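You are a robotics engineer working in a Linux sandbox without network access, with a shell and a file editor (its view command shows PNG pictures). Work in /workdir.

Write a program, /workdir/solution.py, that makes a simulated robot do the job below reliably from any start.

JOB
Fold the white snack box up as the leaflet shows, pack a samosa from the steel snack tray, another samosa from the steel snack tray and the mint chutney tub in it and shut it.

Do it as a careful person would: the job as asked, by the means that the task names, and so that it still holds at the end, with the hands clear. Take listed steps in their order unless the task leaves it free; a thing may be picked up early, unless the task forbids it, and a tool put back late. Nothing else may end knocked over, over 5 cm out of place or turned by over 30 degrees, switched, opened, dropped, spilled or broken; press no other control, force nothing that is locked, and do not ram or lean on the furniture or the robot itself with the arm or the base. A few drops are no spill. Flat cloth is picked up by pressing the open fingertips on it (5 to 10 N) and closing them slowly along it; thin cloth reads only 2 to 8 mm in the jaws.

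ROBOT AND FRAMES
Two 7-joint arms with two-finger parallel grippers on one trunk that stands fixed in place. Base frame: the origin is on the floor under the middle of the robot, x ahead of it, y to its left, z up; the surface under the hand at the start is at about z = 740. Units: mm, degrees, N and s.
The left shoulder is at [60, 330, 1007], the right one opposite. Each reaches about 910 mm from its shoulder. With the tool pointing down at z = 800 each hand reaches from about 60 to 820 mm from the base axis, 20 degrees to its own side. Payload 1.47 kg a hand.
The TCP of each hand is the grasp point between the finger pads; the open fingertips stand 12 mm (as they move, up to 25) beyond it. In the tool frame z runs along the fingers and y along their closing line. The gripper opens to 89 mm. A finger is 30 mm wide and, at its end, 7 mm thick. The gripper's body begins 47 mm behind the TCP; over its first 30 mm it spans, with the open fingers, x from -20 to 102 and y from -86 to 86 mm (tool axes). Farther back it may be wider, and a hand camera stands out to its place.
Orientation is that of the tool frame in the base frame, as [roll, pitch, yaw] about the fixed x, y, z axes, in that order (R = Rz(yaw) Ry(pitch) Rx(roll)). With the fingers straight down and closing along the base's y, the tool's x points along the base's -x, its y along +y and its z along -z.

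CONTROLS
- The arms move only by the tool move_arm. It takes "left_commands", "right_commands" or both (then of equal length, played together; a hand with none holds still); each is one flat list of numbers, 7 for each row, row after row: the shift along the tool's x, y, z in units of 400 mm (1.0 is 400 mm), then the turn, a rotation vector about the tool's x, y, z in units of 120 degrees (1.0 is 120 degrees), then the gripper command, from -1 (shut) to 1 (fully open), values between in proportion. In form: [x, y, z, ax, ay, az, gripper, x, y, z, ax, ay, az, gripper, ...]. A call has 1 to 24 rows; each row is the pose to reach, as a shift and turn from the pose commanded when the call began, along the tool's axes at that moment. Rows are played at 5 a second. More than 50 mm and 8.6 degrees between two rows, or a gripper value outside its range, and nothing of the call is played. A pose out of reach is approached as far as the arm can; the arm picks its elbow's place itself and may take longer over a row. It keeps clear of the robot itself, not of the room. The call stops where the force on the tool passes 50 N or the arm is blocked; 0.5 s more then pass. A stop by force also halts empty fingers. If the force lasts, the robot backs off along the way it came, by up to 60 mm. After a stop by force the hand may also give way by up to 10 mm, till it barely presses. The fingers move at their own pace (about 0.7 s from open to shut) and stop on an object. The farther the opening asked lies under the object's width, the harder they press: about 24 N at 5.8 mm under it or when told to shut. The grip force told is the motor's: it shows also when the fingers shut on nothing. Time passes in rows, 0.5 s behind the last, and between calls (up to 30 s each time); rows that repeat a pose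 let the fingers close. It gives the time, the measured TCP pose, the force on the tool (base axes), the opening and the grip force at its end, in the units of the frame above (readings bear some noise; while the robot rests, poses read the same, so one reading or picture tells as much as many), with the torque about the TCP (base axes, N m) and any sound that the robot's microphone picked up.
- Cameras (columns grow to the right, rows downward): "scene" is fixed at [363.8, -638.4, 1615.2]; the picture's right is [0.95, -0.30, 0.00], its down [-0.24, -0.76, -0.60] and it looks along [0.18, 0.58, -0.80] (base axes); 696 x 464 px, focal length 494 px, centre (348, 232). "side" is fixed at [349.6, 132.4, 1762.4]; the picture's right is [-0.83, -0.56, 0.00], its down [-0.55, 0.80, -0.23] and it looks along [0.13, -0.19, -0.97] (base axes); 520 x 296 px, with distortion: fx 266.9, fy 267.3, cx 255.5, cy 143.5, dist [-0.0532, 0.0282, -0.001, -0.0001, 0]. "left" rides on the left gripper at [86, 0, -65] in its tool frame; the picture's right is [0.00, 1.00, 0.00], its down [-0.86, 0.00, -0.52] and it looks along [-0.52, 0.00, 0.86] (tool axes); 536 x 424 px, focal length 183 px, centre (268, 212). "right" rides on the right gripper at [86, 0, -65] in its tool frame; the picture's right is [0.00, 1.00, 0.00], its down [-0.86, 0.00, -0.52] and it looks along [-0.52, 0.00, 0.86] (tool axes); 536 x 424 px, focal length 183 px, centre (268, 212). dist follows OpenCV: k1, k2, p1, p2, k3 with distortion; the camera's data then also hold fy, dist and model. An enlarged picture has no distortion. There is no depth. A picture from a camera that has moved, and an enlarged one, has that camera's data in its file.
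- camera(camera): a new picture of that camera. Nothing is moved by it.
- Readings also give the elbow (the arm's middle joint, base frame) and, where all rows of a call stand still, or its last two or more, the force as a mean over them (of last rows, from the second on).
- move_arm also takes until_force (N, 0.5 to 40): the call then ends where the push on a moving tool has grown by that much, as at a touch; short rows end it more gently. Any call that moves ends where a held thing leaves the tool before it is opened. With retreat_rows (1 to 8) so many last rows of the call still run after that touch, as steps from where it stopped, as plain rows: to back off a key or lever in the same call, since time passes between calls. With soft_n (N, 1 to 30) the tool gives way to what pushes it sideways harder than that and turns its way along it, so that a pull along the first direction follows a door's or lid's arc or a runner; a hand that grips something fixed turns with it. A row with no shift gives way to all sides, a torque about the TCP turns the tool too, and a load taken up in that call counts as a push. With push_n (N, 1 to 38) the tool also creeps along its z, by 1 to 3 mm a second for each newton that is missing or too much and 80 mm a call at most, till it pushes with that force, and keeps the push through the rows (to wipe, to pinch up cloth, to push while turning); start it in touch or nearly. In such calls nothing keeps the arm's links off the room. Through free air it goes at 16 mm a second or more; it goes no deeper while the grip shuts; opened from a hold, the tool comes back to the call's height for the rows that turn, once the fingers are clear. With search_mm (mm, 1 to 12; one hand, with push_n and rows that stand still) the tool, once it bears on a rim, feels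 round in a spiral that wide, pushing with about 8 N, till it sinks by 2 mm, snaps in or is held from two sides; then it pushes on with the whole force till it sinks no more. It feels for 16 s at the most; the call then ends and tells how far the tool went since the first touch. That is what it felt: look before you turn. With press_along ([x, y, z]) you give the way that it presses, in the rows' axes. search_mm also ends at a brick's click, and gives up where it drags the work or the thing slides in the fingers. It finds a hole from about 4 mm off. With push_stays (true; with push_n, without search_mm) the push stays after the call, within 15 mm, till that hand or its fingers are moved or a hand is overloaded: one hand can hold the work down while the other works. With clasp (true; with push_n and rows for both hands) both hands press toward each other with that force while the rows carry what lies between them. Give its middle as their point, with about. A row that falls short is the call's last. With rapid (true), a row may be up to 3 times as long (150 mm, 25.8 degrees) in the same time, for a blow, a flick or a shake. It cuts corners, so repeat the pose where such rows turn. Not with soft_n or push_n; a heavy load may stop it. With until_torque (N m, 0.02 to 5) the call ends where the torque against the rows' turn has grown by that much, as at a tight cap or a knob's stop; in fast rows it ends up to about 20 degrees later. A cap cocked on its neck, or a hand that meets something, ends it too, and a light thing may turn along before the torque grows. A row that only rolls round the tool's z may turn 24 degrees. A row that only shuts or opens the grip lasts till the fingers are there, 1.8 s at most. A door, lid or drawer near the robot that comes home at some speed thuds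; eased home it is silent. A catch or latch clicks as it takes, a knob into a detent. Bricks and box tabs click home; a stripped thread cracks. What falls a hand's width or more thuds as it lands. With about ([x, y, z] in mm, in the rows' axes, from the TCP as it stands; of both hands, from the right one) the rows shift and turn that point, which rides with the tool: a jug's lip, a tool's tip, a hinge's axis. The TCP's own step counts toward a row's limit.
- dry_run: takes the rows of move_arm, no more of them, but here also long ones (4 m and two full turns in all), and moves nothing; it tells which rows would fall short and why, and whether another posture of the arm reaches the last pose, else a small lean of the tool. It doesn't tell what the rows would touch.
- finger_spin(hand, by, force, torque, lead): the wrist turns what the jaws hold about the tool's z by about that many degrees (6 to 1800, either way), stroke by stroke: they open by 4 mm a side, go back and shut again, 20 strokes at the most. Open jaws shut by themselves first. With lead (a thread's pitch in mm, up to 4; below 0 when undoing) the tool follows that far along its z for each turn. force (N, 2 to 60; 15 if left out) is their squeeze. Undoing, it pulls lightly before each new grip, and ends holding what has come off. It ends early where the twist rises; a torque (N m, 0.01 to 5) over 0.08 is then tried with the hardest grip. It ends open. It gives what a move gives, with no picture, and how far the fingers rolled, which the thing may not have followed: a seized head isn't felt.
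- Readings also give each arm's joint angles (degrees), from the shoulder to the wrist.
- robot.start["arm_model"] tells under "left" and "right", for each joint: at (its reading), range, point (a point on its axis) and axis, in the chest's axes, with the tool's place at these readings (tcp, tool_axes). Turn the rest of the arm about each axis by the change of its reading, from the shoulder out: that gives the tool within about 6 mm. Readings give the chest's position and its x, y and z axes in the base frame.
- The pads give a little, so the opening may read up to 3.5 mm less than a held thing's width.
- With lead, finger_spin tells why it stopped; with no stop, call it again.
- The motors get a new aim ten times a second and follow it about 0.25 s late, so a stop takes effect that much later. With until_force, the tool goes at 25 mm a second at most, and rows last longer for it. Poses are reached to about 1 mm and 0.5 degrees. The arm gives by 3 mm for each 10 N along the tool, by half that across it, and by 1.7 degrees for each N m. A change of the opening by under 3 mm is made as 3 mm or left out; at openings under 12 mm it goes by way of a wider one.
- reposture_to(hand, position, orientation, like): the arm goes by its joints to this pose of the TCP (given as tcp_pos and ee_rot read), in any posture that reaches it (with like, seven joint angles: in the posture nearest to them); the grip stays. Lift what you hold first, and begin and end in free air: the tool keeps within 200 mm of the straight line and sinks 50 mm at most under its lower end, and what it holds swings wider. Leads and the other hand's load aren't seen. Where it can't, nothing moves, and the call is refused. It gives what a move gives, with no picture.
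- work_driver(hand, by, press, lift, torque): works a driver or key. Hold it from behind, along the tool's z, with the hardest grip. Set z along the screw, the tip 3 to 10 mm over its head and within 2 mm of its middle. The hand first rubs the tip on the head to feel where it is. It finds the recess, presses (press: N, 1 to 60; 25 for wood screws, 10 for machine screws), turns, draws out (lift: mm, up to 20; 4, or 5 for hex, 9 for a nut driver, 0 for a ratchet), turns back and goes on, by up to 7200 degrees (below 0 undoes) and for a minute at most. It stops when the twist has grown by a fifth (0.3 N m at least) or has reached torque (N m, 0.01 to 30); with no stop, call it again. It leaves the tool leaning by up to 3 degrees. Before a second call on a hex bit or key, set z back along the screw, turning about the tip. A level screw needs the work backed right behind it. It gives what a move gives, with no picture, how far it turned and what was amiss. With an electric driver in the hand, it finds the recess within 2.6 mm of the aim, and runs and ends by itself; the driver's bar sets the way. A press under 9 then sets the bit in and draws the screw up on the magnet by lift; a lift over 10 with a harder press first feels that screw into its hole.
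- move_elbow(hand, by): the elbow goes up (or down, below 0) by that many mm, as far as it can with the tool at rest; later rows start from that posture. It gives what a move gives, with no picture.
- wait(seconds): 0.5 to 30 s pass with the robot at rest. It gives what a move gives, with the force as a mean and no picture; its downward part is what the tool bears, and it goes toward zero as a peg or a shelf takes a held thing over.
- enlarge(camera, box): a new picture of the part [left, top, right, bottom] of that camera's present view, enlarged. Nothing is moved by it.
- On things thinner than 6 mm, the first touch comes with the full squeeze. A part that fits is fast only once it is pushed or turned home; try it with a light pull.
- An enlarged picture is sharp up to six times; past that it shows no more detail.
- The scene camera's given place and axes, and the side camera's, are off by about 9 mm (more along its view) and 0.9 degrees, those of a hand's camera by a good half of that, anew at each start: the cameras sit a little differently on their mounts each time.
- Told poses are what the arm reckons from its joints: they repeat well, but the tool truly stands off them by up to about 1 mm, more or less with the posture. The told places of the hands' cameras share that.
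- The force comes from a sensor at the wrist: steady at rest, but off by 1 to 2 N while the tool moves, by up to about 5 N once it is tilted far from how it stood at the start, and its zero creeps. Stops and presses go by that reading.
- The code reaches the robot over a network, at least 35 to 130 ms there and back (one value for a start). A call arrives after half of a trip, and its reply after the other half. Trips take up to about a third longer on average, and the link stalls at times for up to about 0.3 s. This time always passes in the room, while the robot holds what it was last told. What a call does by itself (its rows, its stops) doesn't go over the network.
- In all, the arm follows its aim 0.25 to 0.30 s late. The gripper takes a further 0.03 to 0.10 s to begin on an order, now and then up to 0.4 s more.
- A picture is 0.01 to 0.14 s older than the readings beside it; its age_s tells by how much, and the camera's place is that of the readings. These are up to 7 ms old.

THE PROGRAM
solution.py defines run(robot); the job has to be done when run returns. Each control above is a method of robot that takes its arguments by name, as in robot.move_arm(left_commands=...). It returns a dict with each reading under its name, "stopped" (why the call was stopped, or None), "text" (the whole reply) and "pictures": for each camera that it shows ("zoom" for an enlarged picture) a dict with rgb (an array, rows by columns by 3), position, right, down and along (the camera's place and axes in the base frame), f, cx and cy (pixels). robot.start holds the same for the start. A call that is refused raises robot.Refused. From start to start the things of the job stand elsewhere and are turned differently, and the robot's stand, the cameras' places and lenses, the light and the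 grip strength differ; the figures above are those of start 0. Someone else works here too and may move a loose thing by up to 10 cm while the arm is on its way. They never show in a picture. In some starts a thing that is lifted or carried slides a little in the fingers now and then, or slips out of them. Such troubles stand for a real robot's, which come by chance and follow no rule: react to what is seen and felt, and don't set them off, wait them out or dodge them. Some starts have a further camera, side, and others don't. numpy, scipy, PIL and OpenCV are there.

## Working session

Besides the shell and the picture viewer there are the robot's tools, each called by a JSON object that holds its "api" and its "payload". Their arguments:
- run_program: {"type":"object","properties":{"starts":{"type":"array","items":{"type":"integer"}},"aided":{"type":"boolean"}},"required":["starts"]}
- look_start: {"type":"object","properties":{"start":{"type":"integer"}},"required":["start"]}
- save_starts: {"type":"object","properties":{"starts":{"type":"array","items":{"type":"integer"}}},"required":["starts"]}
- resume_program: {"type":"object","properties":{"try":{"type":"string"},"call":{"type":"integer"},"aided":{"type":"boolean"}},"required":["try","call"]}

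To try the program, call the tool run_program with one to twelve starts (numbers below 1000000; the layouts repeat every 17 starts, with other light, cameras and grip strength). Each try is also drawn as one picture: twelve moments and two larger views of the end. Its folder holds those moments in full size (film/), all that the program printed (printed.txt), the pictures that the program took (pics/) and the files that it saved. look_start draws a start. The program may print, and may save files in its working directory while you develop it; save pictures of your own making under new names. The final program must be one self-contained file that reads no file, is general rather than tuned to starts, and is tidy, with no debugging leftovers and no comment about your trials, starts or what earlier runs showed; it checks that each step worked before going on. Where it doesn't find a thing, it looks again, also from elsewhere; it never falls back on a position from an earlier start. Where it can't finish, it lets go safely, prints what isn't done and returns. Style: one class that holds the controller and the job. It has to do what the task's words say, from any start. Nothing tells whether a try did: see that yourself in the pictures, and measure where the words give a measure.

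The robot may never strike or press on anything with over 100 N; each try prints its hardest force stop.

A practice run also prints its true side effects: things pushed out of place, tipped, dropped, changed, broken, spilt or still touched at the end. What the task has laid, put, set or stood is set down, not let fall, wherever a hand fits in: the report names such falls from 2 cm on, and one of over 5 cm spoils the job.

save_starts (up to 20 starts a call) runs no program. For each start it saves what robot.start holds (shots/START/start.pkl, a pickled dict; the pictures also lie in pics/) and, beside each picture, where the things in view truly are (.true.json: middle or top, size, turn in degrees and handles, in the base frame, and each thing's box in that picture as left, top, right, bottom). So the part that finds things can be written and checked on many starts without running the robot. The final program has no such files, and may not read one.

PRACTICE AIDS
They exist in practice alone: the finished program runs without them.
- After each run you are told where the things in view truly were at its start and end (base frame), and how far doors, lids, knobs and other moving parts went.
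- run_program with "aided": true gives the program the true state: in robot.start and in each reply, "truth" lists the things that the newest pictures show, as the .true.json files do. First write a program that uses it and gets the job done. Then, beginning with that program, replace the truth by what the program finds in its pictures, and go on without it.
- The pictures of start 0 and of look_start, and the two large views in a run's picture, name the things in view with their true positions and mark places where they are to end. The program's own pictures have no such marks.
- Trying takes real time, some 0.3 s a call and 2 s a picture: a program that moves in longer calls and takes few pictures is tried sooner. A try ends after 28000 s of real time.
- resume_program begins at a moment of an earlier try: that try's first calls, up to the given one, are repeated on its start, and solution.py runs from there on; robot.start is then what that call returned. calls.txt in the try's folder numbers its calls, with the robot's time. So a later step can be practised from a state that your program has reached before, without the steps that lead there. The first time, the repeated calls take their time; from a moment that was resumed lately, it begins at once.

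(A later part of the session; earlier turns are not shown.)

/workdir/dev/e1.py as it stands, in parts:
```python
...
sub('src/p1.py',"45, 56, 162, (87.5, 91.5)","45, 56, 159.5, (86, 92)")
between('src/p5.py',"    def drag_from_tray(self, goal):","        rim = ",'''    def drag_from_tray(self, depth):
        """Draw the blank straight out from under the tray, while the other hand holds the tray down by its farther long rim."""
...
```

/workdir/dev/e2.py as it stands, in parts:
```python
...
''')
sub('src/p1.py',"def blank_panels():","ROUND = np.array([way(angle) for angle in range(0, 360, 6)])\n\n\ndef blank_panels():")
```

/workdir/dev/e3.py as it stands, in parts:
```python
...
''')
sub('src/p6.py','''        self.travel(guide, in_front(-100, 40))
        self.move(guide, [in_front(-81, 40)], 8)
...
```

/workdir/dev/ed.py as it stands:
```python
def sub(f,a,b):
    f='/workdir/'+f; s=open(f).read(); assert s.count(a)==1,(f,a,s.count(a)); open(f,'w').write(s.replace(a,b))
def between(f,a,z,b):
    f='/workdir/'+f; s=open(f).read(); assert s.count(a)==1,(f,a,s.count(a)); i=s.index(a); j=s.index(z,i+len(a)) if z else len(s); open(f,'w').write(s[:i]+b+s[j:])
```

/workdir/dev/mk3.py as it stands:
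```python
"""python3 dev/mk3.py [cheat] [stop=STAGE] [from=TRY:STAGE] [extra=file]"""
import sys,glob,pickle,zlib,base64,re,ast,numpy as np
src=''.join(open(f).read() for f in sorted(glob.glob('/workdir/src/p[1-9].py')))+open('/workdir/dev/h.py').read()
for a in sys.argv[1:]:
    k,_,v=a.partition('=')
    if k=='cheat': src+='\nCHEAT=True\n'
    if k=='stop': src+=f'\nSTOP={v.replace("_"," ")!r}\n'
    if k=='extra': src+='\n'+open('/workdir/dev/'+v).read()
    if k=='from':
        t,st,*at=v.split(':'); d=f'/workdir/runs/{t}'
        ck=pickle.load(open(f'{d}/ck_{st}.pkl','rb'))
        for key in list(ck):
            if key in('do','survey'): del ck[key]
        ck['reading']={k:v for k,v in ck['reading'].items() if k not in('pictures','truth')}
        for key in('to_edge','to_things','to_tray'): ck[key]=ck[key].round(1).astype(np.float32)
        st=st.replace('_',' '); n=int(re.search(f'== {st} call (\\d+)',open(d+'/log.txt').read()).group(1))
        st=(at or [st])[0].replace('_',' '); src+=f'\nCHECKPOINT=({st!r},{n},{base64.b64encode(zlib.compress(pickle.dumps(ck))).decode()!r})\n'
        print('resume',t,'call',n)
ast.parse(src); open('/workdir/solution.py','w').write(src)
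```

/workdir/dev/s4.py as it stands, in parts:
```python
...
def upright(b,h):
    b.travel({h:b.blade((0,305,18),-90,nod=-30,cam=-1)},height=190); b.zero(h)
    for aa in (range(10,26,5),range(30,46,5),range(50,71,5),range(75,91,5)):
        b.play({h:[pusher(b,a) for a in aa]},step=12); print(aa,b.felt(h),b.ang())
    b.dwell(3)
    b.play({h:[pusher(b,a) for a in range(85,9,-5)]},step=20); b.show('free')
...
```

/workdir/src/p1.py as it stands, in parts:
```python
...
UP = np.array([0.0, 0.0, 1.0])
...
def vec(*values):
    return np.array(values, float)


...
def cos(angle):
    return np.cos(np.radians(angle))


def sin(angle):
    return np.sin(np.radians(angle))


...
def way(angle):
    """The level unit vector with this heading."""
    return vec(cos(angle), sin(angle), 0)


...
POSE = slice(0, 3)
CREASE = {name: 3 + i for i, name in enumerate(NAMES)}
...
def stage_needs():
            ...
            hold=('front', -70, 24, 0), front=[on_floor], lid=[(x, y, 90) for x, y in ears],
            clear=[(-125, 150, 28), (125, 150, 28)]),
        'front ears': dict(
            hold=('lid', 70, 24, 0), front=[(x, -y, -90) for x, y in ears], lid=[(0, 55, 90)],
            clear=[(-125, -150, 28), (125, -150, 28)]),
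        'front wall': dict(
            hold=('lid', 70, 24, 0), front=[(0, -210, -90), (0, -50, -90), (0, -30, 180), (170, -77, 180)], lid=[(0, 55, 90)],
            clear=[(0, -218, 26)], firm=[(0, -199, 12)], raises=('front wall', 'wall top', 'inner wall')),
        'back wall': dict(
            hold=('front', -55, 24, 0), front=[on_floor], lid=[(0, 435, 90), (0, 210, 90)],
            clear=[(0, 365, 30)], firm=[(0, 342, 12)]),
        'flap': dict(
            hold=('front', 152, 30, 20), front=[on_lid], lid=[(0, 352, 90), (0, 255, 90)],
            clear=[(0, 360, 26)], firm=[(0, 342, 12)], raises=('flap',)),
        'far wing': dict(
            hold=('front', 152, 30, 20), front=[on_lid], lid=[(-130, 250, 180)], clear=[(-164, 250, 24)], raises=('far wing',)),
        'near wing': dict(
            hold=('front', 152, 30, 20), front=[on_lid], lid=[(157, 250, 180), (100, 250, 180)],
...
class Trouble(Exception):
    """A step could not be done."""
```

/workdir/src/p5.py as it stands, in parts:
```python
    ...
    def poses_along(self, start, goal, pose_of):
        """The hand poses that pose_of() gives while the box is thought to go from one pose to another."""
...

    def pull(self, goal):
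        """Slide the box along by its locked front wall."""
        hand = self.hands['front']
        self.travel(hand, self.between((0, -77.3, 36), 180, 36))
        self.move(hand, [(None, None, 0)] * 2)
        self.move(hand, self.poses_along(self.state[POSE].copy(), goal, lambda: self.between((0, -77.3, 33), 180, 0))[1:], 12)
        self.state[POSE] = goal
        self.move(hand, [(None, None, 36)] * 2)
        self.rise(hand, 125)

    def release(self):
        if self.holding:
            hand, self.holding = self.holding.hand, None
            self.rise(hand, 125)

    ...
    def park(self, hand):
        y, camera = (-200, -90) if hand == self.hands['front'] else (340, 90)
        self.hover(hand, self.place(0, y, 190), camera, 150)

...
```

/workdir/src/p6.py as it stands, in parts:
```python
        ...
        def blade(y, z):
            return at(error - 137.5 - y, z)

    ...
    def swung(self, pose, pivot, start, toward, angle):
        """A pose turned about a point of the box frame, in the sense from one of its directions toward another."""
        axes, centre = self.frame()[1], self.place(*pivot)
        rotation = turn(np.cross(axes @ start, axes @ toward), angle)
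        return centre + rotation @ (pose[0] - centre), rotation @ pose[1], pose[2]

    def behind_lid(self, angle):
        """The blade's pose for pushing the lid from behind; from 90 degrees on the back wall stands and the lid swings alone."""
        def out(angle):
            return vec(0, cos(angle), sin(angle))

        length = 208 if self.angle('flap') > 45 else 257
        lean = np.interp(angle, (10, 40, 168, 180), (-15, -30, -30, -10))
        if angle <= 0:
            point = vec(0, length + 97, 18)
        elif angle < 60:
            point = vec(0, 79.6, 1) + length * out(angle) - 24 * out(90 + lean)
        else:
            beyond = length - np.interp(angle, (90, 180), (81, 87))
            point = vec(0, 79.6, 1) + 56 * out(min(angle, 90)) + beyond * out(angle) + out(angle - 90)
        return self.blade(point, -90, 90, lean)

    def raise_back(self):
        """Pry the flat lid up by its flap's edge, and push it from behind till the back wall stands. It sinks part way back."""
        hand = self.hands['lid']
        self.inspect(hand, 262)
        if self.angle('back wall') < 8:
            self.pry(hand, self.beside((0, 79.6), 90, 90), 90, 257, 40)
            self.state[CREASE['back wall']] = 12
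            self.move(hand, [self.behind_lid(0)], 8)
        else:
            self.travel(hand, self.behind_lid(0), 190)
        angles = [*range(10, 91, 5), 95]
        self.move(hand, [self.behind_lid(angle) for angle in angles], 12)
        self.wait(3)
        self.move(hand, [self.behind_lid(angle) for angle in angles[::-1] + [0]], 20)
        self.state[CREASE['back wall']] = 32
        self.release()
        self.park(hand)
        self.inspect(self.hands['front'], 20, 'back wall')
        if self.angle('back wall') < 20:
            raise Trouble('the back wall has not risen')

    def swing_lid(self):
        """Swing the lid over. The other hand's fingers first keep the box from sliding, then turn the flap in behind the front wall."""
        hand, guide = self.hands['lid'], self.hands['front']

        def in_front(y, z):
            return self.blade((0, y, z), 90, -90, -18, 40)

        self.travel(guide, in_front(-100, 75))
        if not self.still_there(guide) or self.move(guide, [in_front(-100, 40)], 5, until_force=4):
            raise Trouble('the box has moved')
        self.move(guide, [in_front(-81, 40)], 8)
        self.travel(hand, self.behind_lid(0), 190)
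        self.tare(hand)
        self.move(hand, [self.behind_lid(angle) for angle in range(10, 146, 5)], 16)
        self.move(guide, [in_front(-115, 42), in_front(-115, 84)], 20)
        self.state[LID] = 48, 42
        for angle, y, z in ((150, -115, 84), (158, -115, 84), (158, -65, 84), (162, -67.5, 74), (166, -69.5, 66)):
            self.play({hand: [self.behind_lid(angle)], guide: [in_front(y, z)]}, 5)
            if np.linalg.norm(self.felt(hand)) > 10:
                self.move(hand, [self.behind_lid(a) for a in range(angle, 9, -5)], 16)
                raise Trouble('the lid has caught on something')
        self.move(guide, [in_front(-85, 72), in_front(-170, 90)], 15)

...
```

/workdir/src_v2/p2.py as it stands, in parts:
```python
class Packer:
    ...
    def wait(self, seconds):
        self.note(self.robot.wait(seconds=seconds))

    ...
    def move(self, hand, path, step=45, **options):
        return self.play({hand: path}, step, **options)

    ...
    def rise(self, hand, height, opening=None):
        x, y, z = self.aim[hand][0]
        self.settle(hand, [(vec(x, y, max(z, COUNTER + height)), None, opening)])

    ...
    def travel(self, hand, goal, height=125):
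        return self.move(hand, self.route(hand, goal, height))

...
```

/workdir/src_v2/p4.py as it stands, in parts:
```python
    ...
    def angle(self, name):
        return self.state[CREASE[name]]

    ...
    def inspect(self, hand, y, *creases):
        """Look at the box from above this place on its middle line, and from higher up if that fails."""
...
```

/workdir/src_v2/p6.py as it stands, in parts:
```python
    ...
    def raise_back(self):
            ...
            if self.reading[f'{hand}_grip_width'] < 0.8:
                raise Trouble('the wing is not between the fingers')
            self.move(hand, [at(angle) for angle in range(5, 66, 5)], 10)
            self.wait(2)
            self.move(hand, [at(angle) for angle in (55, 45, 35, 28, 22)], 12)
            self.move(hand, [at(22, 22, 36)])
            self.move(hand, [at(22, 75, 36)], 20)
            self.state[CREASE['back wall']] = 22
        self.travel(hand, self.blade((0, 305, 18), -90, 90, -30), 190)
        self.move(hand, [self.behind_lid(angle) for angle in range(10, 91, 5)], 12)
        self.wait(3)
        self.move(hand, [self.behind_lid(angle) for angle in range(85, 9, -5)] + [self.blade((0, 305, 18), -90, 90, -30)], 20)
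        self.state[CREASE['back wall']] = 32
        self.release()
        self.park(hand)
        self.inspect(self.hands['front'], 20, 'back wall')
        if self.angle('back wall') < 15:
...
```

{"api": "resume_program", "payload": {"try": "074_start59", "call": 171, "aided": true}}

```text
start 59: the program ran to its end; ended at 925 s after 219 calls; force stops 0; side effects: none; picture: runs/090_start59/film.png
truly, at the start (base frame, mm): white snack box middle [407.0, -139.0, 741.0], turned 172.0 degrees; samosa middle [629.0, 284.0, 754.0], turned -180.0 degrees; white snack box inside top [407.0, -140.0, 742.0], turned 172.0 degrees; samosa middle [623.0, 200.0, 754.0], turned -130.0 degrees; mint chutney tub middle [605.0, 114.0, 756.0], turned 172.0 degrees; steel snack tray middle [617.0, 203.0, 746.0], turned 172.0 degrees; roti cloth middle [506.0, 531.0, 753.0], its own corners [[430.0, 536.0, 741.0], [506.0, 578.0, 741.0], [632.0, 582.0, 741.0], [519.0, 481.0, 741.0]], 30% lying open; white snack box left side middle [530.0, -155.0, 741.0], turned to 0.0 degrees (shut 90.0, open 0.0); white snack box front wall middle [422.0, -32.0, 741.0], turned to -0.0 degrees (shut 90.0, open 0.0); white snack box left front ear middle [544.0, -50.0, 741.0], turned to -0.0 degrees (shut 90.0, open 0.0); white snack box wall top middle [426.0, -2.0, 741.0], turned to -0.0 degrees (shut 90.0, open 0.0); white snack box back wall middle [393.0, -245.0, 741.0], turned to -0.0 degrees (shut 90.0, open 0.0); white snack box left back ear middle [516.0, -261.0, 741.0], turned to 0.0 degrees (shut 90.0, open 0.0); white snack box inner wall middle [430.0, 28.0, 741.0], turned to -0.0 degrees (shut 90.0, open 0.0); white snack box right side middle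 [284.0, -122.0, 741.0], turned to 0.0 degrees (shut 90.0, open 0.0); white snack box right front ear middle [299.0, -16.0, 741.0], turned to -0.0 degrees (shut 90.0, open 0.0)
truly, at the end (base frame, mm): white snack box middle [426.0, -155.0, 741.0], turned -180.0 degrees; samosa middle [629.0, 284.0, 754.0], turned -180.0 degrees; white snack box inside top [426.0, -156.0, 742.0], turned -180.0 degrees; samosa middle [623.0, 200.0, 754.0], turned -130.0 degrees; mint chutney tub middle [605.0, 114.0, 756.0], turned 172.0 degrees; white snack box wall top middle [426.0, -77.0, 797.0], turned to 88.0 degrees (shut 90.0, open 0.0); white snack box inner wall middle [426.0, -80.0, 770.0], turned to 91.2 degrees (shut 90.0, open 0.0); white snack box front wall middle [426.0, -75.0, 769.0], turned to 89.5 degrees (shut 90.0, open 0.0); white snack box left front ear middle [493.0, -77.0, 769.0], turned to 89.6 degrees (shut 90.0, open 0.0); white snack box lid flap middle [427.0, -466.0, 752.0], turned to 0.8 degrees (shut 90.0, open 0.0); white snack box right front ear middle [359.0, -78.0, 769.0], turned to 89.6 degrees (shut 90.0, open 0.0); white snack box left side middle [522.0, -155.0, 769.0], turned to 89.2 degrees (shut 90.0, open 0.0); white snack box right side middle [330.0, -155.0, 769.0], turned to 89.7 degrees (shut 90.0, open 0.0); white snack box left back ear middle [493.0, -233.0, 769.0], turned to 88.7 degrees (shut 90.0, open 0.0); white snack box right back ear middle [359.0, -233.0, 769.0], turned to 88.6 degrees (shut 90.0, open 0.0); white snack box lid middle [427.0, -367.0, 745.0], turned to 3.4 degrees (shut 90.0, open 0.0)
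truly, parts that move: white snack box left side turns from 90 (shut) to 0 (open) degrees: 0 at the start, 0 to 157.7 on the way, 89.2 at the end; white snack box front wall turns from 90 (shut) to 0 (open) degrees: -0 at the start, -0.1 to 90.5 on the way, 89.5 at the end; white snack box left front ear turns from 90 (shut) to 0 (open) degrees: -0 at the start, -58.7 to 154.3 on the way, 89.6 at the end; white snack box wall top turns from 90 (shut) to 0 (open) degrees: -0 at the start, -0 to 91.3 on the way, 88 at the end; white snack box back wall turns from 90 (shut) to 0 (open) degrees: -0 at the start, -0.1 to 0.7 on the way, -0 at the end; white snack box left back ear turns from 90 (shut) to 0 (open) degrees: 0 at the start, -58.6 to 153.8 on the way, 88.7 at the end; white snack box inner wall turns from 90 (shut) to 0 (open) degrees: -0 at the start, -0 to 138.3 on the way, 91.2 at the end; white snack box right side turns from 90 (shut) to 0 (open) degrees: 0 at the start, 0 to 156 on the way, 89.7 at the end
back wall: a panel could not be pried off the counter; trying again
back wall: a panel could not be pried off the counter; trying again
Stopped: a panel could not be pried off the counter. Not done: back wall, flap, far wing, near wing, packing, lid.
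END 925.1 || front:90 top:88 inn:91 lid:3 NS:90 NBE:89 NFE:90 FS:89 FBE:89 FFE:90 @426,-155,180
```

```bash
cd /workdir; cat runs/090_start59/log.txt; grep pry runs/090_start59/trace.txt | head -32 | sed 's/front:90 top:.. inn:.. //; s/NS:.*@/@/; s/| l [^|]*|/|/' | cut -c1-200
```

```text
== back wall call 171 t 364 || front:90 top:91 inn:89 NS:90 NBE:89 NFE:90 FS:89 FBE:89 FFE:90 @426,-158,180
  #176 372s  [ 0.5 -0.3 -0. ] NFE:90(-5)
  #181 382s  [0.1 0.2 0. ] NFE:90(-5)
back wall: a panel could not be pried off the counter; trying again
  #251 567s  [ 0.3 -1.  -0.3] top:90(+5) NFE:90(-5)
  #256 578s  [ 0.3  1.8 -0.7] top:90(+5) NFE:90(-5)
back wall: a panel could not be pried off the counter; trying again
  #326 764s  [-0.2 -0.7  0.1] top:89(+7) NFE:90(-5)
  #331 774s  [ 0.9  1.7 -0.6] top:89(+7) NFE:90(-5)
Stopped: a panel could not be pried off the counter. Not done: back wall, flap, far wing, near wing, packing, lid.
END 925.1 || front:90 top:88 inn:91 lid:3 NS:90 NBE:89 NFE:90 FS:89 FBE:89 FFE:90 @426,-155,180
182 384s raise_back>pry>travel move_arm | r [  0.2 356.5   7.5] F[-0.4 -0.4 -0.1] w16.3/0 j[-7. 91.] || @425,-159,180
183 386s raise_back>pry move_arm | r [  0.6 356.7   3.8] F[-0.5 -0.4 -0.3] w16.3/0 j[-8. 91.] || @425,-159,180 STOP stopped in row 7 (right hand): the force on the tool changed by as much as was asked
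184 388s raise_back>pry>press move_arm | r [ -0.3 352.1   4.1] F[-0.1  5.  -0.4] w16.3/0 j[-8. 93.] || @425,-159,180
185 393s raise_back>pry move_arm | r [ -0.1 350.2  25.3] F[-0.3  7.   0. ] w16.3/0 j[-6. 89.] || lid:5 flap:6 @425,-159,180
186 398s raise_back>pry move_arm | r [  0.  346.2  48.4] F[ 0.3  5.1 -0.2] w16.3/0 j[-6. 87.] || lid:10 flap:8 @425,-159,180
187 402s raise_back>pry move_arm | r [ -0.1 340.7  70.1] F[-0.4  3.8  0.1] w16.3/0 j[-5. 86.] || lid:12 flap:8 @425,-159,180
188 407s raise_back>pry move_arm | r [  0.2 326.4 105.4] F[-0.1 -0.6 -0.8] w16.3/0 j[-4. 85.] || lid:12 @425,-159,180
189 411s raise_back>pry move_arm | r [  0.  309.1 137.8] F[ 0.1 -0.4 -0.5] w16.3/0 j[-2. 85.] || lid:12 @425,-159,180
190 416s raise_back>pry move_arm | r [  1.4 287.7 167.8] F[-0.4 -0.4 -0.7] w16.3/0 j[-0. 86.] || lid:12 @425,-159,180
191 418s raise_back>pry move_arm | r [  0.9 358.5 170.4] F[-0.2 -0.6 -0.7] w16.3/0 j[-6. 77.] || lid:12 @425,-159,180
192 420s raise_back>pry>settle move_arm | r [  0.4 354.7   8.5] F[-0.4 -0.4 -0.5] w16.3/0 j[-8. 88.] || @425,-159,180
193 421s raise_back>pry>settle move_arm | r [  0.5 359.    8.7] F[-0.3 -0.3 -0.2] w16.3/0 j[-8. 89.] || @425,-159,180
194 421s raise_back>pry move_arm | r [  0.2 356.6   7. ] F[-0.4 -0.3 -0.6] w16.3/0 j[-8. 89.] || @425,-159,180
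195 423s raise_back>pry move_arm | r [  0.1 356.4   3.6] F[-0.1 -0.4 -0.6] w16.3/0 j[-8. 90.] || @425,-159,180 STOP stopped in row 6 (right hand): the force on the tool changed by as much as was asked
196 425s raise_back>pry>press move_arm | r [  0.5 351.3   3.7] F[ 0.7  5.9 -0.3] w16.3/0 j[-8. 92.] || @425,-159,180
197 430s raise_back>pry move_arm | r [ -0.2 349.5  25.3] F[0.7 5.9 0.1] w16.3/0 j[-8. 90.] || lid:4 flap:9 @425,-158,180
198 434s raise_back>pry move_arm | r [ -0.6 345.5  48.7] F[0.  5.2 0.4] w16.3/0 j[-7. 88.] || lid:9 flap:9 @425,-158,180
199 439s raise_back>pry move_arm | r [ -0.2 337.6  70.1] F[-0.1 -0.2 -0.5] w16.3/0 j[-6. 86.] || lid:9 @425,-158,180
200 440s raise_back>pry move_arm | r [ -0.4 357.9  72.9] F[-0.1 -0.8 -0.4] w16.3/0 j[-8. 83.] || lid:9 @425,-158,180
201 441s raise_back>pry>settle move_arm | r [ -0.2 355.2   9.1] F[-0.  -0.2 -0.5] w16.3/0 j[-9. 89.] || @425,-158,180
202 442s raise_back>pry>settle move_arm | r [ -0.2 358.4   8.8] F[-0.3 -0.9 -0.4] w16.3/0 j[-9. 89.] || @425,-158,180
203 442s raise_back>pry move_arm | r [ -0.7 356.7   6.5] F[-0.5 -0.5 -0.4] w16.3/0 j[-9. 89.] || @425,-158,180
204 444s raise_back>pry move_arm | r [  0.  356.8   3.6] F[-0.1 -0.3 -0.2] w16.3/0 j[-9. 90.] || @425,-158,180 STOP stopped in row 6 (right hand): the force on the tool changed by as much as was asked
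205 446s raise_back>pry>press move_arm | r [ -0.3 350.9   4.1] F[-0.2  5.6 -0.4] w16.3/0 j[-9. 91.] || @425,-158,180
206 451s raise_back>pry move_arm | r [ -0.3 349.2  25.7] F[ 0.3  7.2 -0.5] w16.3/0 j[-8. 89.] || lid:5 flap:6 @425,-158,180
207 455s raise_back>pry move_arm | r [ -0.3 345.3  48.7] F[0.2 5.6 0.2] w16.3/0 j[-8. 87.] || lid:10 flap:7 @425,-158,180
208 460s raise_back>pry move_arm | r [ -0.4 340.   70.5] F[-0.8  3.8  0.3] w16.3/0 j[-7. 86.] || lid:13 flap:7 @425,-158,180
209 464s raise_back>pry move_arm | r [ -0.1 325.5 105.4] F[ 0.3 -0.2 -0.5] w16.3/0 j[-6. 85.] || lid:13 @425,-158,180
210 469s raise_back>pry move_arm | r [  0.7 308.4 137.4] F[-0.  -0.2 -0.4] w16.3/0 j[-4. 86.] || lid:13 @426,-158,180
211 474s raise_back>pry move_arm | r [  0.6 286.7 168.1] F[-0.2 -0.4 -0.4] w16.3/0 j[-2. 87.] || lid:13 @426,-158,180
212 476s raise_back>pry move_arm | r [  0.6 358.8 170.6] F[-0.1 -0.7 -0.7] w16.3/0 j[-8. 78.] || lid:13 @426,-158,180
213 478s raise_back>pry>settle move_arm | r [  0.6 355.7   8.1] F[-0.2 -0.2 -0.4] w16.3/0 j[-9. 88.] || @426,-158,180
```

```bash
cd /workdir; python3 - <<'E'
import sys; sys.path.insert(0,'dev')
from ed import *
between('src/p6.py',"    def behind_lid(self, angle):","    def swing_lid",'''    def behind_lid(self, angle, length=208):
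        """The blade's pose for pushing the lid from behind; from 90 degrees on the back wall stands and the lid swings alone."""
        def out(angle):
            return vec(0, cos(angle), sin(angle))

        if angle < 60:
            point = vec(0, 79.6, 1) + length * out(angle) - 24 * out(60)
        else:
            beyond = length - np.interp(angle, (90, 180), (81, 87))
            point = vec(0, 79.6, 1) + 56 * out(min(angle, 90)) + beyond * out(angle) + out(angle - 90)
        return self.blade(np.maximum(point, (0, -np.inf, 18)), -90, 90, np.interp(angle, (168, 180), (-30, -10)))

    def raise_back(self):
        """Tilt the box by its front wall, so that the other hand gets behind the flat lid, and push the back wall upright."""
        hand, holder = self.hands['lid'], self.hands['front']
        outside = self.blade((0, 352, 70), -90, 90, -10)
        self.travel(hand, outside, 190)
        self.pinch_front()
        grip = self.aim[holder]
        tilts = [self.swung(grip, (0, -80.6, 0), way(90), UP, angle) for angle in np.linspace(0, max(24 - self.angle('back wall'), 0), 5)]
        self.move(holder, tilts, 4)
        path = [self.behind_lid(angle, 257) for angle in range(25, 96, 5)]
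        self.move(hand, path[:1], 12)
        self.move(holder, tilts[::-1], 3)
        self.move(hand, path, 12)
        self.wait(3)
        self.move(hand, path[::-1] + [outside], 20)
        self.state[CREASE['back wall']] = 32
        self.let_go_of_front()
        self.park(hand)
        self.inspect(holder, 20, 'back wall')
        if self.angle('back wall') < 20:
            raise Trouble('the back wall has not risen')

''')
sub('src/p6.py',"self.travel(hand, self.behind_lid(0), 190)","self.travel(hand, self.blade((0, 305, 18), -90, 90, -30), 190)")
between('src/p5.py',"    def pull(self, goal):","    def release",'''    def pinch_front(self):
        hand = self.hands['front']
        self.travel(hand, self.between((0, -77.3, 70), 180, 36))
        if self.move(hand, [self.between((0, -77.3, 36), 180, 36)], 5, until_force=4):
            raise Trouble('something is in the way of the hand that holds the box')
        self.move(hand, [(None, None, 0)] * 2)
        if self.reading[f'{hand}_grip_width'] < 2:
            raise Trouble('the front wall is not between the fingers')

    def let_go_of_front(self):
        self.move(self.hands['front'], [(None, None, 36)] * 2)
        self.rise(self.hands['front'], 125)

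    def pull(self, goal):
        """Slide the box along by its locked front wall."""
        self.pinch_front()
        path = self.poses_along(self.state[POSE].copy(), goal, lambda: self.between((0, -77.3, 33), 180, 0))
        self.move(self.hands['front'], path[1:], 12)
        self.state[POSE] = goal
        self.let_go_of_front()

''')
between('src/p1.py',"        'back wall': dict(\n","        'flap'","""        'back wall': dict(front=[(0, -77, 180), (0, -195, 180)], lid=[(0, 437, 90), (0, 210, 90)], clear=[(0, 365, 26)]),
""")
E
python3 dev/mk3.py from=074_start59:flap:back_wall stop=far_wing
```

```text
resume 074_start59 call 171
```

{"api": "resume_program", "payload": {"try": "074_start59", "call": 171, "aided": true}}

```text
start 59: the program ran to its end; ended at 464 s after 48 calls; force stops 0; side effects: snack box lid is still touched; picture: runs/091_start59/film.png
truly, at the start (base frame, mm): white snack box middle [407.0, -139.0, 741.0], turned 172.0 degrees; samosa middle [629.0, 284.0, 754.0], turned -180.0 degrees; white snack box inside top [407.0, -140.0, 742.0], turned 172.0 degrees; samosa middle [623.0, 200.0, 754.0], turned -130.0 degrees; mint chutney tub middle [605.0, 114.0, 756.0], turned 172.0 degrees; steel snack tray middle [617.0, 203.0, 746.0], turned 172.0 degrees; roti cloth middle [506.0, 531.0, 753.0], its own corners [[430.0, 536.0, 741.0], [506.0, 578.0, 741.0], [632.0, 582.0, 741.0], [519.0, 481.0, 741.0]], 30% lying open; white snack box left side middle [530.0, -155.0, 741.0], turned to 0.0 degrees (shut 90.0, open 0.0); white snack box front wall middle [422.0, -32.0, 741.0], turned to -0.0 degrees (shut 90.0, open 0.0); white snack box left front ear middle [544.0, -50.0, 741.0], turned to -0.0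 degrees (shut 90.0, open 0.0); white snack box wall top middle [426.0, -2.0, 741.0], turned to -0.0 degrees (shut 90.0, open 0.0); white snack box back wall middle [393.0, -245.0, 741.0], turned to -0.0 degrees (shut 90.0, open 0.0); white snack box left back ear middle [516.0, -261.0, 741.0], turned to 0.0 degrees (shut 90.0, open 0.0); white snack box inner wall middle [430.0, 28.0, 741.0], turned to -0.0 degrees (shut 90.0, open 0.0); white snack box right side middle [284.0, -122.0, 741.0], turned to 0.0 degrees (shut 90.0, open 0.0); white snack box right front ear middle [299.0, -16.0, 741.0], turned to -0.0 degrees (shut 90.0, open 0.0)
truly, at the end (base frame, mm): white snack box middle [425.0, -168.0, 777.0], turned -180.0 degrees; samosa middle [629.0, 284.0, 754.0], turned -180.0 degrees; white snack box inside top [425.0, -170.0, 777.0], turned -180.0 degrees; samosa middle [623.0, 200.0, 754.0], turned -130.0 degrees; mint chutney tub middle [605.0, 114.0, 756.0], turned 172.0 degrees; white snack box back wall middle [425.0, -268.0, 741.0], turned to 26.5 degrees (shut 90.0, open 0.0); white snack box lid middle [426.0, -372.0, 741.0], turned to 0.1 degrees (shut 90.0, open 0.0); white snack box left back ear middle [492.0, -250.0, 767.0], turned to 88.6 degrees (shut 90.0, open 0.0); white snack box right back ear middle [359.0, -251.0, 767.0], turned to 88.5 degrees (shut 90.0, open 0.0); white snack box lid flap middle [426.0, -449.0, 765.0], turned to 86.3 degrees (shut 90.0, open 0.0); white snack box left lid wing middle [540.0, -375.0, 741.0], turned to 0.4 degrees (shut 90.0, open 0.0); white snack box right lid wing middle [311.0, -376.0, 741.0], turned to 0.4 degrees (shut 90.0, open 0.0); white snack box left side middle [521.0, -180.0, 802.0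], turned to 89.4 degrees (shut 90.0, open 0.0); white snack box right side middle [329.0, -181.0, 802.0], turned to 90.1 degrees (shut 90.0, open 0.0); white snack box inner wall middle [425.0, -114.0, 836.0], turned to 90.5 degrees (shut 90.0, open 0.0); white snack box wall top middle [425.0, -124.0, 861.0], turned to 88.7 degrees (shut 90.0, open 0.0)
truly, parts that move: white snack box left side turns from 90 (shut) to 0 (open) degrees: 0 at the start, 0 to 89.4 on the way, 89.4 at the end; white snack box front wall turns from 90 (shut) to 0 (open) degrees: -0 at the start, -0 to 90.4 on the way, 89.5 at the end; white snack box left front ear turns from 90 (shut) to 0 (open) degrees: -0 at the start, -0 to -0 on the way, -0 at the end; white snack box wall top turns from 90 (shut) to 0 (open) degrees: -0 at the start, -0 to 90.7 on the way, 88.7 at the end; white snack box back wall turns from 90 (shut) to 0 (open) degrees: -0 at the start, -3.4 to 86.1 on the way, 26.5 at the end; white snack box left back ear turns from 90 (shut) to 0 (open) degrees: 0 at the start, 0 to 89.4 on the way, 88.6 at the end; white snack box inner wall turns from 90 (shut) to 0 (open) degrees: -0 at the start, -0 to 90.5 on the way, 90.5 at the end; white snack box right side turns from 90 (shut) to 0 (open) degrees: 0 at the start, 0 to 90.1 on the way, 90.1 at the end
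```

```bash
cd /workdir; cat runs/091_start59/log.txt; head -32 runs/091_start59/trace.txt | sed 's/front:9. top:.. inn:.. //; s/NS:.*@/@/' | cut -c1-220
```

```text
== back wall call 171 t 364 || front:90 top:91 inn:89 NS:90 NBE:89 NFE:86 FS:89 FBE:89 FFE:87 @426,-158,180
  #176 372s  [ 0.4 -0.1  0.1]
  #193 415s  [ 0.1 -0.4  0.2] top:89(+4) back:31(-0)
== flap call 193 t 415 || front:90 top:89 inn:90 back:31 flap:1 NS:90 NBE:89 NFE:84 FS:89 FBE:89 FFE:88 @424,-159,180
  #196 419s  [ 0.8 -0.5  0.1] top:89(+4)
  #201 428s  [ 0.2 -0.1  0.3] F:27(-2) top:89(+4)
  #203 431s  [ 0.2 -0.1  0.3] top:89(+4) flap:1(-2)
  #219 464s  [0.1 0.1 0.3] top:89(+4) flap:86(-2)
== far wing call 219 t 464 || F:27 front:90 top:89 inn:90 flap:86 NS:90 NBE:88 NFE:84 FS:89 FBE:89 FFE:88 @425,-159,180
172 365s get_ready>release>rise>settle move_arm | r [ 5.1 53.6 65.6] F[-0.4 -0.6  0. ] w45.2/0 j[ 15. 107.] || @424,-159,180 STOP stopped in row 3 (right hand): the held thing left the tool; the commanded pose is now the
173 366s get_ready>release>rise>settle move_arm | r [ -0.7  51.  101.6] F[ 0.2  0.1 -0.7] w45.2/0 j[ 15. 106.] || @424,-159,180
174 369s get_ready>park>hover>settle move_arm | r [ -0.  340.7 177.2] F[-0.4 -0.7 -0.5] w88.4/0 j[-11.  66.] || @424,-159,180
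175 372s get_ready>inspect>hover>settle move_arm | l [ -0.9 -99.5 137.3] F[ 0.1  0.3 -0.4] w88.7/0 j[-46. 123.] || @424,-159,180
176 0s get_ready>inspect>photograph camera
177 375s raise_back>travel move_arm | r [ -0.2 367.3  66.9] F[ 0.1 -0.  -0.1] w16.0/0 j[-16.  48.] || @424,-159,180
178 379s raise_back>pinch_front>travel move_arm | l [  0.2 -77.3  69.8] F[ 0.   0.3 -0.4] w35.7/0 j[-30.  37.] || @424,-159,180
179 381s raise_back>pinch_front move_arm | l [ -0.  -77.3  36. ] F[ 0.4  0.2 -0.5] w35.7/0 j[-28.  36.] || @424,-159,180
180 382s raise_back>pinch_front move_arm | l [  0.3 -77.1  35.5] F[ 0.2  0.3 -0.6] w6.8/27 j[-28.  36.] || @425,-159,180
181 385s raise_back move_arm | l [  0.1 -92.2  33.8] F[ 0.   0.4 -0.4] w6.8/27 j[-11.  -2.] || F:24 back:-27 lid:-2 @424,-145,180
182 386s raise_back move_arm | r [ -0.8 313.7  81.2] F[-0.1 -0.1 -0.3] w16.0/0 j[-15.  36.] || F:23 back:-26 lid:-2 @424,-145,180
183 389s raise_back move_arm | l [ -0.1 -77.4  35.8] F[ 0.   0.  -0.6] w6.8/27 j[-26.  37.] || back:-3 lid:12 flap:3 @425,-159,180
184 393s raise_back move_arm | r [ -0.7 209.2 192.8] F[ 0.   0.4 -0.5] w16.0/0 j[-9. 56.] || back:-3 lid:13 flap:3 @425,-159,180
185 396s raise_back move_arm | r [ -0.9  77.8 223.4] F[-0.3  0.3  0.2] w16.0/0 j[ 2. 72.] || back:85 lid:11 flap:3 @424,-159,180
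186 400s raise_back>wait wait | l [  0.3 -77.4  35.6] F[ 0.1 -0.  -0.6] w6.8/27 j[-26.  37.] | r [ -0.8  78.  223.3] F[-0.1  0.2  0. ] w16.0/0 j[ 2. 72.] || back:86 lid:10 flap:3 @424,-159,180
187 404s raise_back move_arm | r [ -0.3 228.5 182.7] F[-0.  -0.2 -0.8] w16.0/0 j[-11.  53.] || back:86 lid:2 flap:2 @424,-159,180
188 407s raise_back move_arm | r [ -0.5 367.6  67.2] F[-0.1 -0.1 -0.4] w16.0/0 j[-17.  47.] || back:31 flap:1 @424,-159,180
189 408s raise_back>let_go_of_front move_arm | l [  0.3 -77.3  36.2] F[ 0.2  0.3 -0.8] w35.7/0 j[-26.  37.] || back:31 flap:1 @424,-159,180
190 410s raise_back>let_go_of_front>rise>settle move_arm | l [  0.2 -77.5 100.4] F[ 0.1  0.3 -0.6] w35.7/0 j[-28.  40.] || back:31 flap:1 @424,-159,180
191 412s raise_back>park>hover>settle move_arm | r [ -0.1 340.4 177.2] F[-0.2 -0.3  0.1] w88.4/0 j[-12.  67.] || back:31 flap:1 @424,-159,180
192 415s raise_back>inspect>hover>settle move_arm | l [  0.6  20.  178. ] F[ 0.2  0.3 -0.6] w88.7/0 j[-42. 130.] || back:31 flap:1 @424,-159,180
193 0s raise_back>inspect>photograph camera
194 417s get_ready>park>hover>settle move_arm | r [ -0.3 339.6 178.3] F[ 0.1 -0.4 -0.4] w88.4/0 j[-11.  67.] || back:31 flap:1 @424,-159,180
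195 419s get_ready>inspect>hover>settle move_arm | l [ 11.2 103.2 178.2] F[ 0.2  0.2 -0.9] w88.7/0 j[-35. 140.] || back:31 flap:1 @424,-159,180
196 0s get_ready>inspect>photograph camera
197 422s get_ready>travel move_arm | l [ -0.9 166.1  66.8] F[ 0.1  0.3 -0.3] w45.6/0 j[-30. 126.] || back:31 flap:1 @424,-159,180
198 425s get_ready move_arm | l [ -0.5 166.9   9.9] F[ 0.3  0.3 -0.5] w45.6/0 j[-27. 124.] || F:26 lid:-1 flap:1 @424,-159,180
199 427s get_ready>press move_arm | l [ -2.  167.7   6.3] F[ 0.9 -1.  27.4] w47.9/7 j[-26. 124.] || F:27 flap:1 @425,-159,180
200 428s get_ready>inspect>hover>settle move_arm | l [ -2.  167.8   6.2] F[ 1.2 -1.5 28.5] w47.9/7 j[-26. 124.] | r [  0.9 262.1 137.4] F[ 0.1 -0.1 -0.5] w88.4/0 j[-5. 77.] || F:27 flap:1 @425,-159,180
201 0s get_ready>inspect>photograph camera
202 431s fold>inspect>hover>settle move_arm | l [ -1.2 167.9   6.2] F[ 1.6 -2.1 29.1] w47.9/7 j[-26. 124.] | r [ -0.3 261.7 137.6] F[ 0.   0.1 -0.7] w88.4/0 j[-5. 77.] || F:27 flap:1 @425,-159,180
203 0s fold>inspect>photograph camera
```

View /workdir/runs/091_start59/film.png

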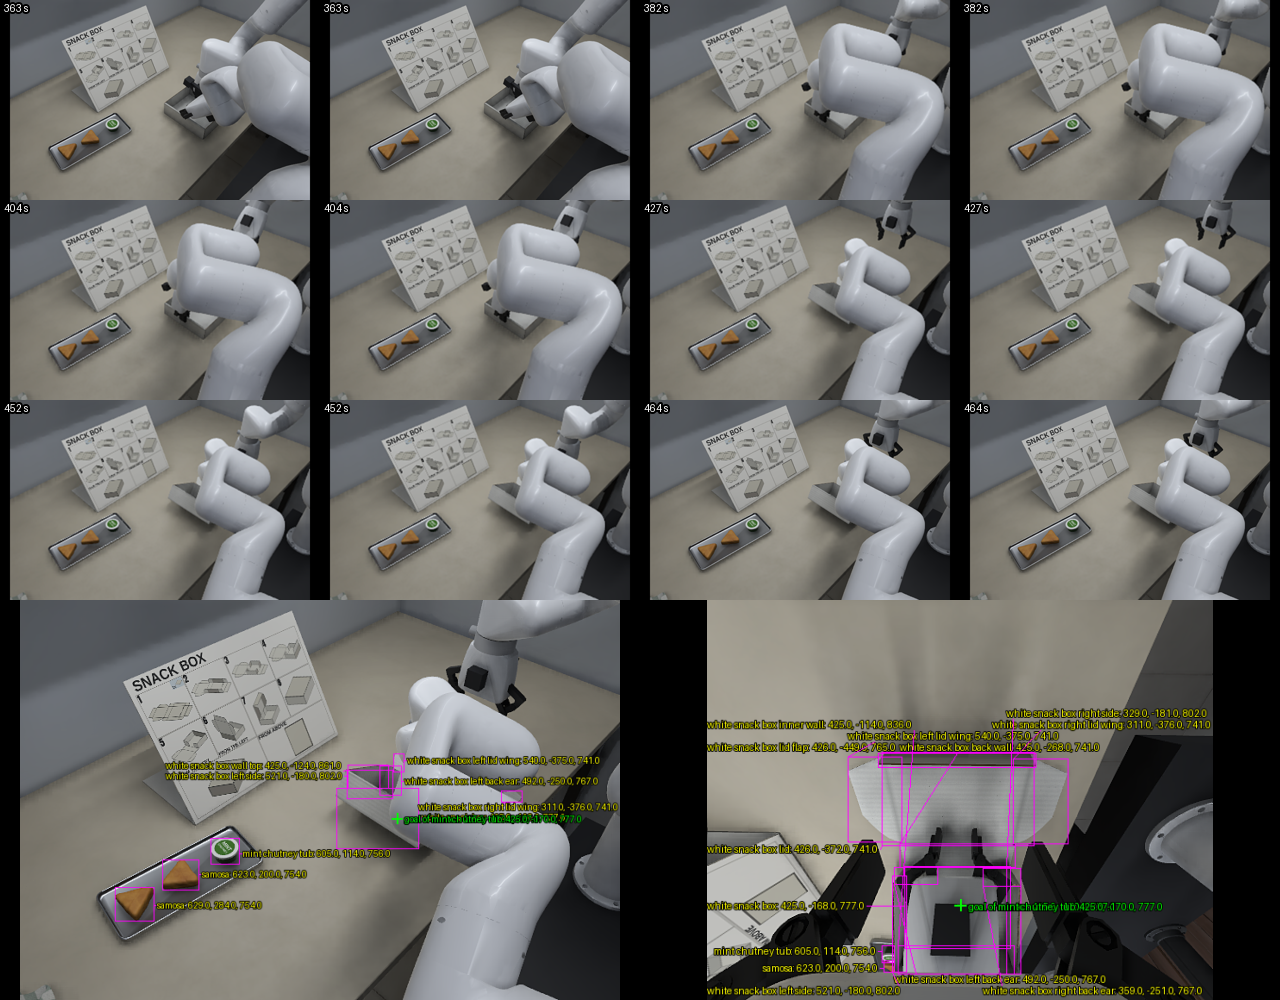

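```bash
cd /workdir; python3 - <<'E'
import sys; sys.path.insert(0,'dev')
from ed import *
sub('src/p6.py',"for angle in range(25, 96, 5)]","for angle in np.linspace(25, 99, 16)]")
E
python3 dev/mk3.py
```

```text
(no output)
```

{"api": "run_program", "payload": {"starts": [136,137,138,140,141,142,145,146,147,150,151,112], "aided": true}}

```text
start 136: the program ran to its end; ended at 593 s after 282 calls; force stops 0; side effects: none; picture: runs/092_start136/film.png
truly, at the start (base frame, mm): white snack box middle [499.0, -129.0, 741.0], turned -158.0 degrees; samosa middle [565.0, 157.0, 756.0], turned 92.0 degrees; white snack box inside top [499.0, -130.0, 742.0], turned -158.0 degrees; samosa middle [617.0, 91.0, 756.0], turned 42.0 degrees; mint chutney tub middle [520.0, 233.0, 757.0], turned 34.0 degrees; white snack box back wall middle [539.0, -229.0, 741.0], turned to -0.0 degrees (shut 90.0, open 0.0); steel snack tray middle [571.0, 159.0, 747.0], turned 34.0 degrees; white snack box right back ear middle [424.0, -274.0, 741.0], turned to -0.0 degrees (shut 90.0, open 0.0); white snack box right side middle [384.0, -175.0, 741.0], turned to 0.0 degrees (shut 90.0, open 0.0); white snack box lid middle [577.0, -326.0, 741.0], turned to -0.0 degrees (shut 90.0, open 0.0); white snack box front wall middle [459.0, -29.0, 741.0], turned to 0.0 degrees (shut 90.0, open 0.0); white snack box left back ear middle [653.0, -182.0, 741.0], turned to 0.0 degrees (shut 90.0, open 0.0); white snack box left side middle [614.0, -83.0, 741.0], turned to -0.2 degrees (shut 90.0, open 0.0); white snack box right lid wing middle [473.0, -372.0, 741.0], turned to 0.0 degrees (shut 90.0, open 0.0); white snack box right front ear middle [345.0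, -76.0, 741.0], turned to 0.0 degrees (shut 90.0, open 0.0); white snack box inner wall middle [437.0, 27.0, 741.0], turned to 0.0 degrees (shut 90.0, open 0.0)
truly, at the end (base frame, mm): white snack box middle [465.0, -155.0, 777.0], turned -165.0 degrees; samosa middle [567.0, 157.0, 754.0], turned 92.0 degrees; white snack box inside top [466.0, -156.0, 777.0], turned -165.0 degrees; samosa middle [618.0, 91.0, 754.0], turned 42.0 degrees; mint chutney tub middle [522.0, 233.0, 756.0], turned 34.0 degrees; white snack box wall top middle [454.0, -112.0, 862.0], turned to 86.7 degrees (shut 90.0, open 0.0); white snack box inner wall middle [451.0, -103.0, 836.0], turned to 92.6 degrees (shut 90.0, open 0.0); white snack box front wall middle [450.0, -98.0, 838.0], turned to 89.5 degrees (shut 90.0, open 0.0); white snack box right front ear middle [386.0, -117.0, 837.0], turned to 89.6 degrees (shut 90.0, open 0.0); white snack box right side middle [376.0, -192.0, 802.0], turned to 90.0 degrees (shut 90.0, open 0.0); white snack box left front ear middle [515.0, -83.0, 837.0], turned to 89.6 degrees (shut 90.0, open 0.0); white snack box left side middle [562.0, -142.0, 802.0], turned to 89.2 degrees (shut 90.0, open 0.0); white snack box right back ear middle [422.0, -252.0, 766.0], turned to 87.2 degrees (shut 90.0, open 0.0); white snack box left back ear middle [551.0, -217.0, 767.0], turned to 87.7 degrees (shut 90.0, open 0.0); white snack box back wall middle [491.0, -250.0, 741.0], turned to 27.5 degrees (shut 90.0, open 0.0); white snack box lid flap middle [538.0, -426.0, 765.0], turned to 84.8 degrees (shut 90.0, open 0.0)
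truly, parts that move: white snack box back wall turns from 90 (shut) to 0 (open) degrees: -0 at the start, -0 to 32.6 on the way, 27.5 at the end; white snack box right back ear turns from 90 (shut) to 0 (open) degrees: -0 at the start, -48.8 to 152.6 on the way, 87.2 at the end; white snack box right side turns from 90 (shut) to 0 (open) degrees: 0 at the start, 0 to 154.9 on the way, 90 at the end; white snack box lid turns from 90 (shut) to 0 (open) degrees: -0 at the start, -1.7 to 13.4 on the way, -0.8 at the end; white snack box front wall turns from 90 (shut) to 0 (open) degrees: 0 at the start, -0.1 to 90.6 on the way, 89.5 at the end; white snack box left back ear turns from 90 (shut) to 0 (open) degrees: 0 at the start, -43.7 to 153.6 on the way, 87.7 at the end; white snack box left side turns from 90 (shut) to 0 (open) degrees: -0.2 at the start, -0.2 to 153.9 on the way, 89.2 at the end; white snack box right lid wing turns from 90 (shut) to 0 (open) degrees: 0 at the start, 0 to 162.9 on the way, 95.4 at the end
packing: the left arm fell short of its pose; trying again
Stopped: the left arm fell short of its pose. Not done: packing, lid.
END 593.1 || F:27 front:90 top:87 inn:93 flap:85 NS:90 NW:95 NBE:87 NFE:90 FS:89 FW:96 FBE:88 FFE:90 @463,-147,195

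start 137: the program ran to its end; ended at 901 s after 422 calls; force stops 0; side effects: none; picture: runs/092_start137/film.png
truly, at the start (base frame, mm): white snack box middle [440.0, -240.0, 741.0], turned 180.0 degrees; samosa middle [380.0, 48.0, 754.0], turned -49.0 degrees; white snack box inside top [440.0, -242.0, 742.0], turned 180.0 degrees; samosa middle [447.0, 98.0, 754.0], turned 1.0 degrees; mint chutney tub middle [524.0, 142.0, 756.0], turned -57.0 degrees; steel snack tray middle [449.0, 92.0, 746.0], turned -57.0 degrees; white snack box right side middle [316.0, -240.0, 741.0], turned to -0.0 degrees (shut 90.0, open 0.0); white snack box right back ear middle [316.0, -347.0, 741.0], turned to 0.0 degrees (shut 90.0, open 0.0); white snack box back wall middle [440.0, -348.0, 741.0], turned to -0.0 degrees (shut 90.0, open 0.0); white snack box inner wall middle [440.0, -72.0, 741.0], turned to -0.0 degrees (shut 90.0, open 0.0); white snack box right front ear middle [316.0, -133.0, 741.0], turned to -0.0 degrees (shut 90.0, open 0.0); white snack box front wall middle [440.0, -133.0, 741.0], turned to -0.0 degrees (shut 90.0, open 0.0); white snack box wall top middle [440.0, -102.0, 741.0], turned to -0.0 degrees (shut 90.0, open 0.0); white snack box right lid wing middle [325.0, -456.0, 741.0], turned to 0.0 degrees (shut 90.0, open 0.0); white snack box lid middle [439.0, -452.0, 741.0], turned to 0.0 degrees (shut 90.0, open 0.0); white snack box left side middle [564.0, -241.0, 741.0], turned to 0.0 degrees (shut 90.0, open 0.0)
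truly, at the end (base frame, mm): white snack box middle [476.0, -152.0, 741.0], turned 171.0 degrees; samosa middle [427.0, -157.0, 752.0], turned -10.0 degrees; white snack box inside top [476.0, -153.0, 742.0], turned 171.0 degrees; samosa middle [517.0, -173.0, 752.0], turned -10.0 degrees; mint chutney tub middle [481.0, -128.0, 754.0], turned -67.0 degrees; white snack box wall top middle [488.0, -75.0, 797.0], turned to 86.1 degrees (shut 90.0, open 0.0); white snack box lid flap middle [487.0, -81.0, 777.0], turned to 89.0 degrees (shut 90.0, open 0.0); white snack box front wall middle [489.0, -73.0, 769.0], turned to 89.5 degrees (shut 90.0, open 0.0); white snack box inner wall middle [488.0, -78.0, 770.0], turned to 93.2 degrees (shut 90.0, open 0.0); white snack box right front ear middle [422.0, -64.0, 769.0], turned to 89.6 degrees (shut 90.0, open 0.0); white snack box left front ear middle [554.0, -86.0, 769.0], turned to 89.6 degrees (shut 90.0, open 0.0); white snack box lid middle [475.0, -157.0, 799.0], turned to 90.7 degrees (shut 90.0, open 0.0); white snack box right lid wing middle [387.0, -138.0, 777.0], turned to 96.3 degrees (shut 90.0, open 0.0); white snack box left lid wing middle [565.0, -168.0, 777.0], turned to 95.0 degrees (shut 90.0, open 0.0); white snack box right side middle [381.0, -136.0, 769.0], turned to 89.4 degrees (shut 90.0, open 0.0); steel snack tray middle [451.0, 96.0, 746.0], turned -57.0 degrees
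truly, parts that move: white snack box right side turns from 90 (shut) to 0 (open) degrees: -0 at the start, -0 to 156.3 on the way, 89.4 at the end; white snack box right back ear turns from 90 (shut) to 0 (open) degrees: 0 at the start, -54.2 to 154.7 on the way, 89.5 at the end; white snack box back wall turns from 90 (shut) to 0 (open) degrees: -0 at the start, -0.1 to 90.4 on the way, 87.8 at the end; white snack box inner wall turns from 90 (shut) to 0 (open) degrees: -0 at the start, -0 to 134.2 on the way, 93.2 at the end; white snack box right front ear turns from 90 (shut) to 0 (open) degrees: -0 at the start, -54.3 to 154.9 on the way, 89.6 at the end; white snack box front wall turns from 90 (shut) to 0 (open) degrees: -0 at the start, -0.1 to 90.5 on the way, 89.5 at the end; white snack box wall top turns from 90 (shut) to 0 (open) degrees: -0 at the start, -0 to 90.8 on the way, 86.1 at the end; white snack box right lid wing turns from 90 (shut) to 0 (open) degrees: 0 at the start, 0 to 164.2 on the way, 96.3 at the end
The box is folded, packed and shut.
END 901.2 || front:90 top:86 inn:93 back:88 lid:91 flap:89 NS:89 NW:96 NBE:90 NFE:90 FS:90 FW:95 FBE:91 FFE:90 @476,-152,171

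start 138: the program ran to its end; ended at 782 s after 369 calls; force stops 0; side effects: none; picture: runs/092_start138/film.png
truly, at the start (base frame, mm): white snack box middle [384.0, -26.0, 741.0], turned -178.0 degrees; samosa middle [483.0, 213.0, 756.0], turned 91.0 degrees; white snack box inside top [384.0, -27.0, 742.0], turned -178.0 degrees; samosa middle [400.0, 219.0, 756.0], turned 141.0 degrees; mint chutney tub middle [313.0, 236.0, 757.0], turned 83.0 degrees; white snack box left side middle [508.0, -22.0, 741.0], turned to 0.0 degrees (shut 90.0, open 0.0); white snack box left back ear middle [511.0, -128.0, 741.0], turned to 0.0 degrees (shut 90.0, open 0.0); white snack box left front ear middle [504.0, 85.0, 741.0], turned to -0.0 degrees (shut 90.0, open 0.0); white snack box back wall middle [387.0, -134.0, 741.0], turned to 0.1 degrees (shut 90.0, open 0.0); white snack box front wall middle [380.0, 82.0, 741.0], turned to 0.0 degrees (shut 90.0, open 0.0); white snack box wall top middle [379.0, 112.0, 741.0], turned to -0.1 degrees (shut 90.0, open 0.0); white snack box left lid wing middle [506.0, -237.0, 741.0], turned to 0.0 degrees (shut 90.0, open 0.0); snack box leaflet middle [773.0, -120.0, 873.0], turned -91.0 degrees; white snack box inner wall middle [378.0, 142.0, 741.0], turned to -0.1 degrees (shut 90.0, open 0.0); white snack box lid middle [391.0, -238.0, 741.0], turned to -0.1 degrees (shut 90.0, open 0.0); roti cloth middle [506.0, 581.0, 753.0], its own corners [[430.0, 586.0, 741.0], [506.0, 628.0, 741.0], [632.0, 632.0, 741.0], [519.0, 530.0, 741.0]], 30% lying open
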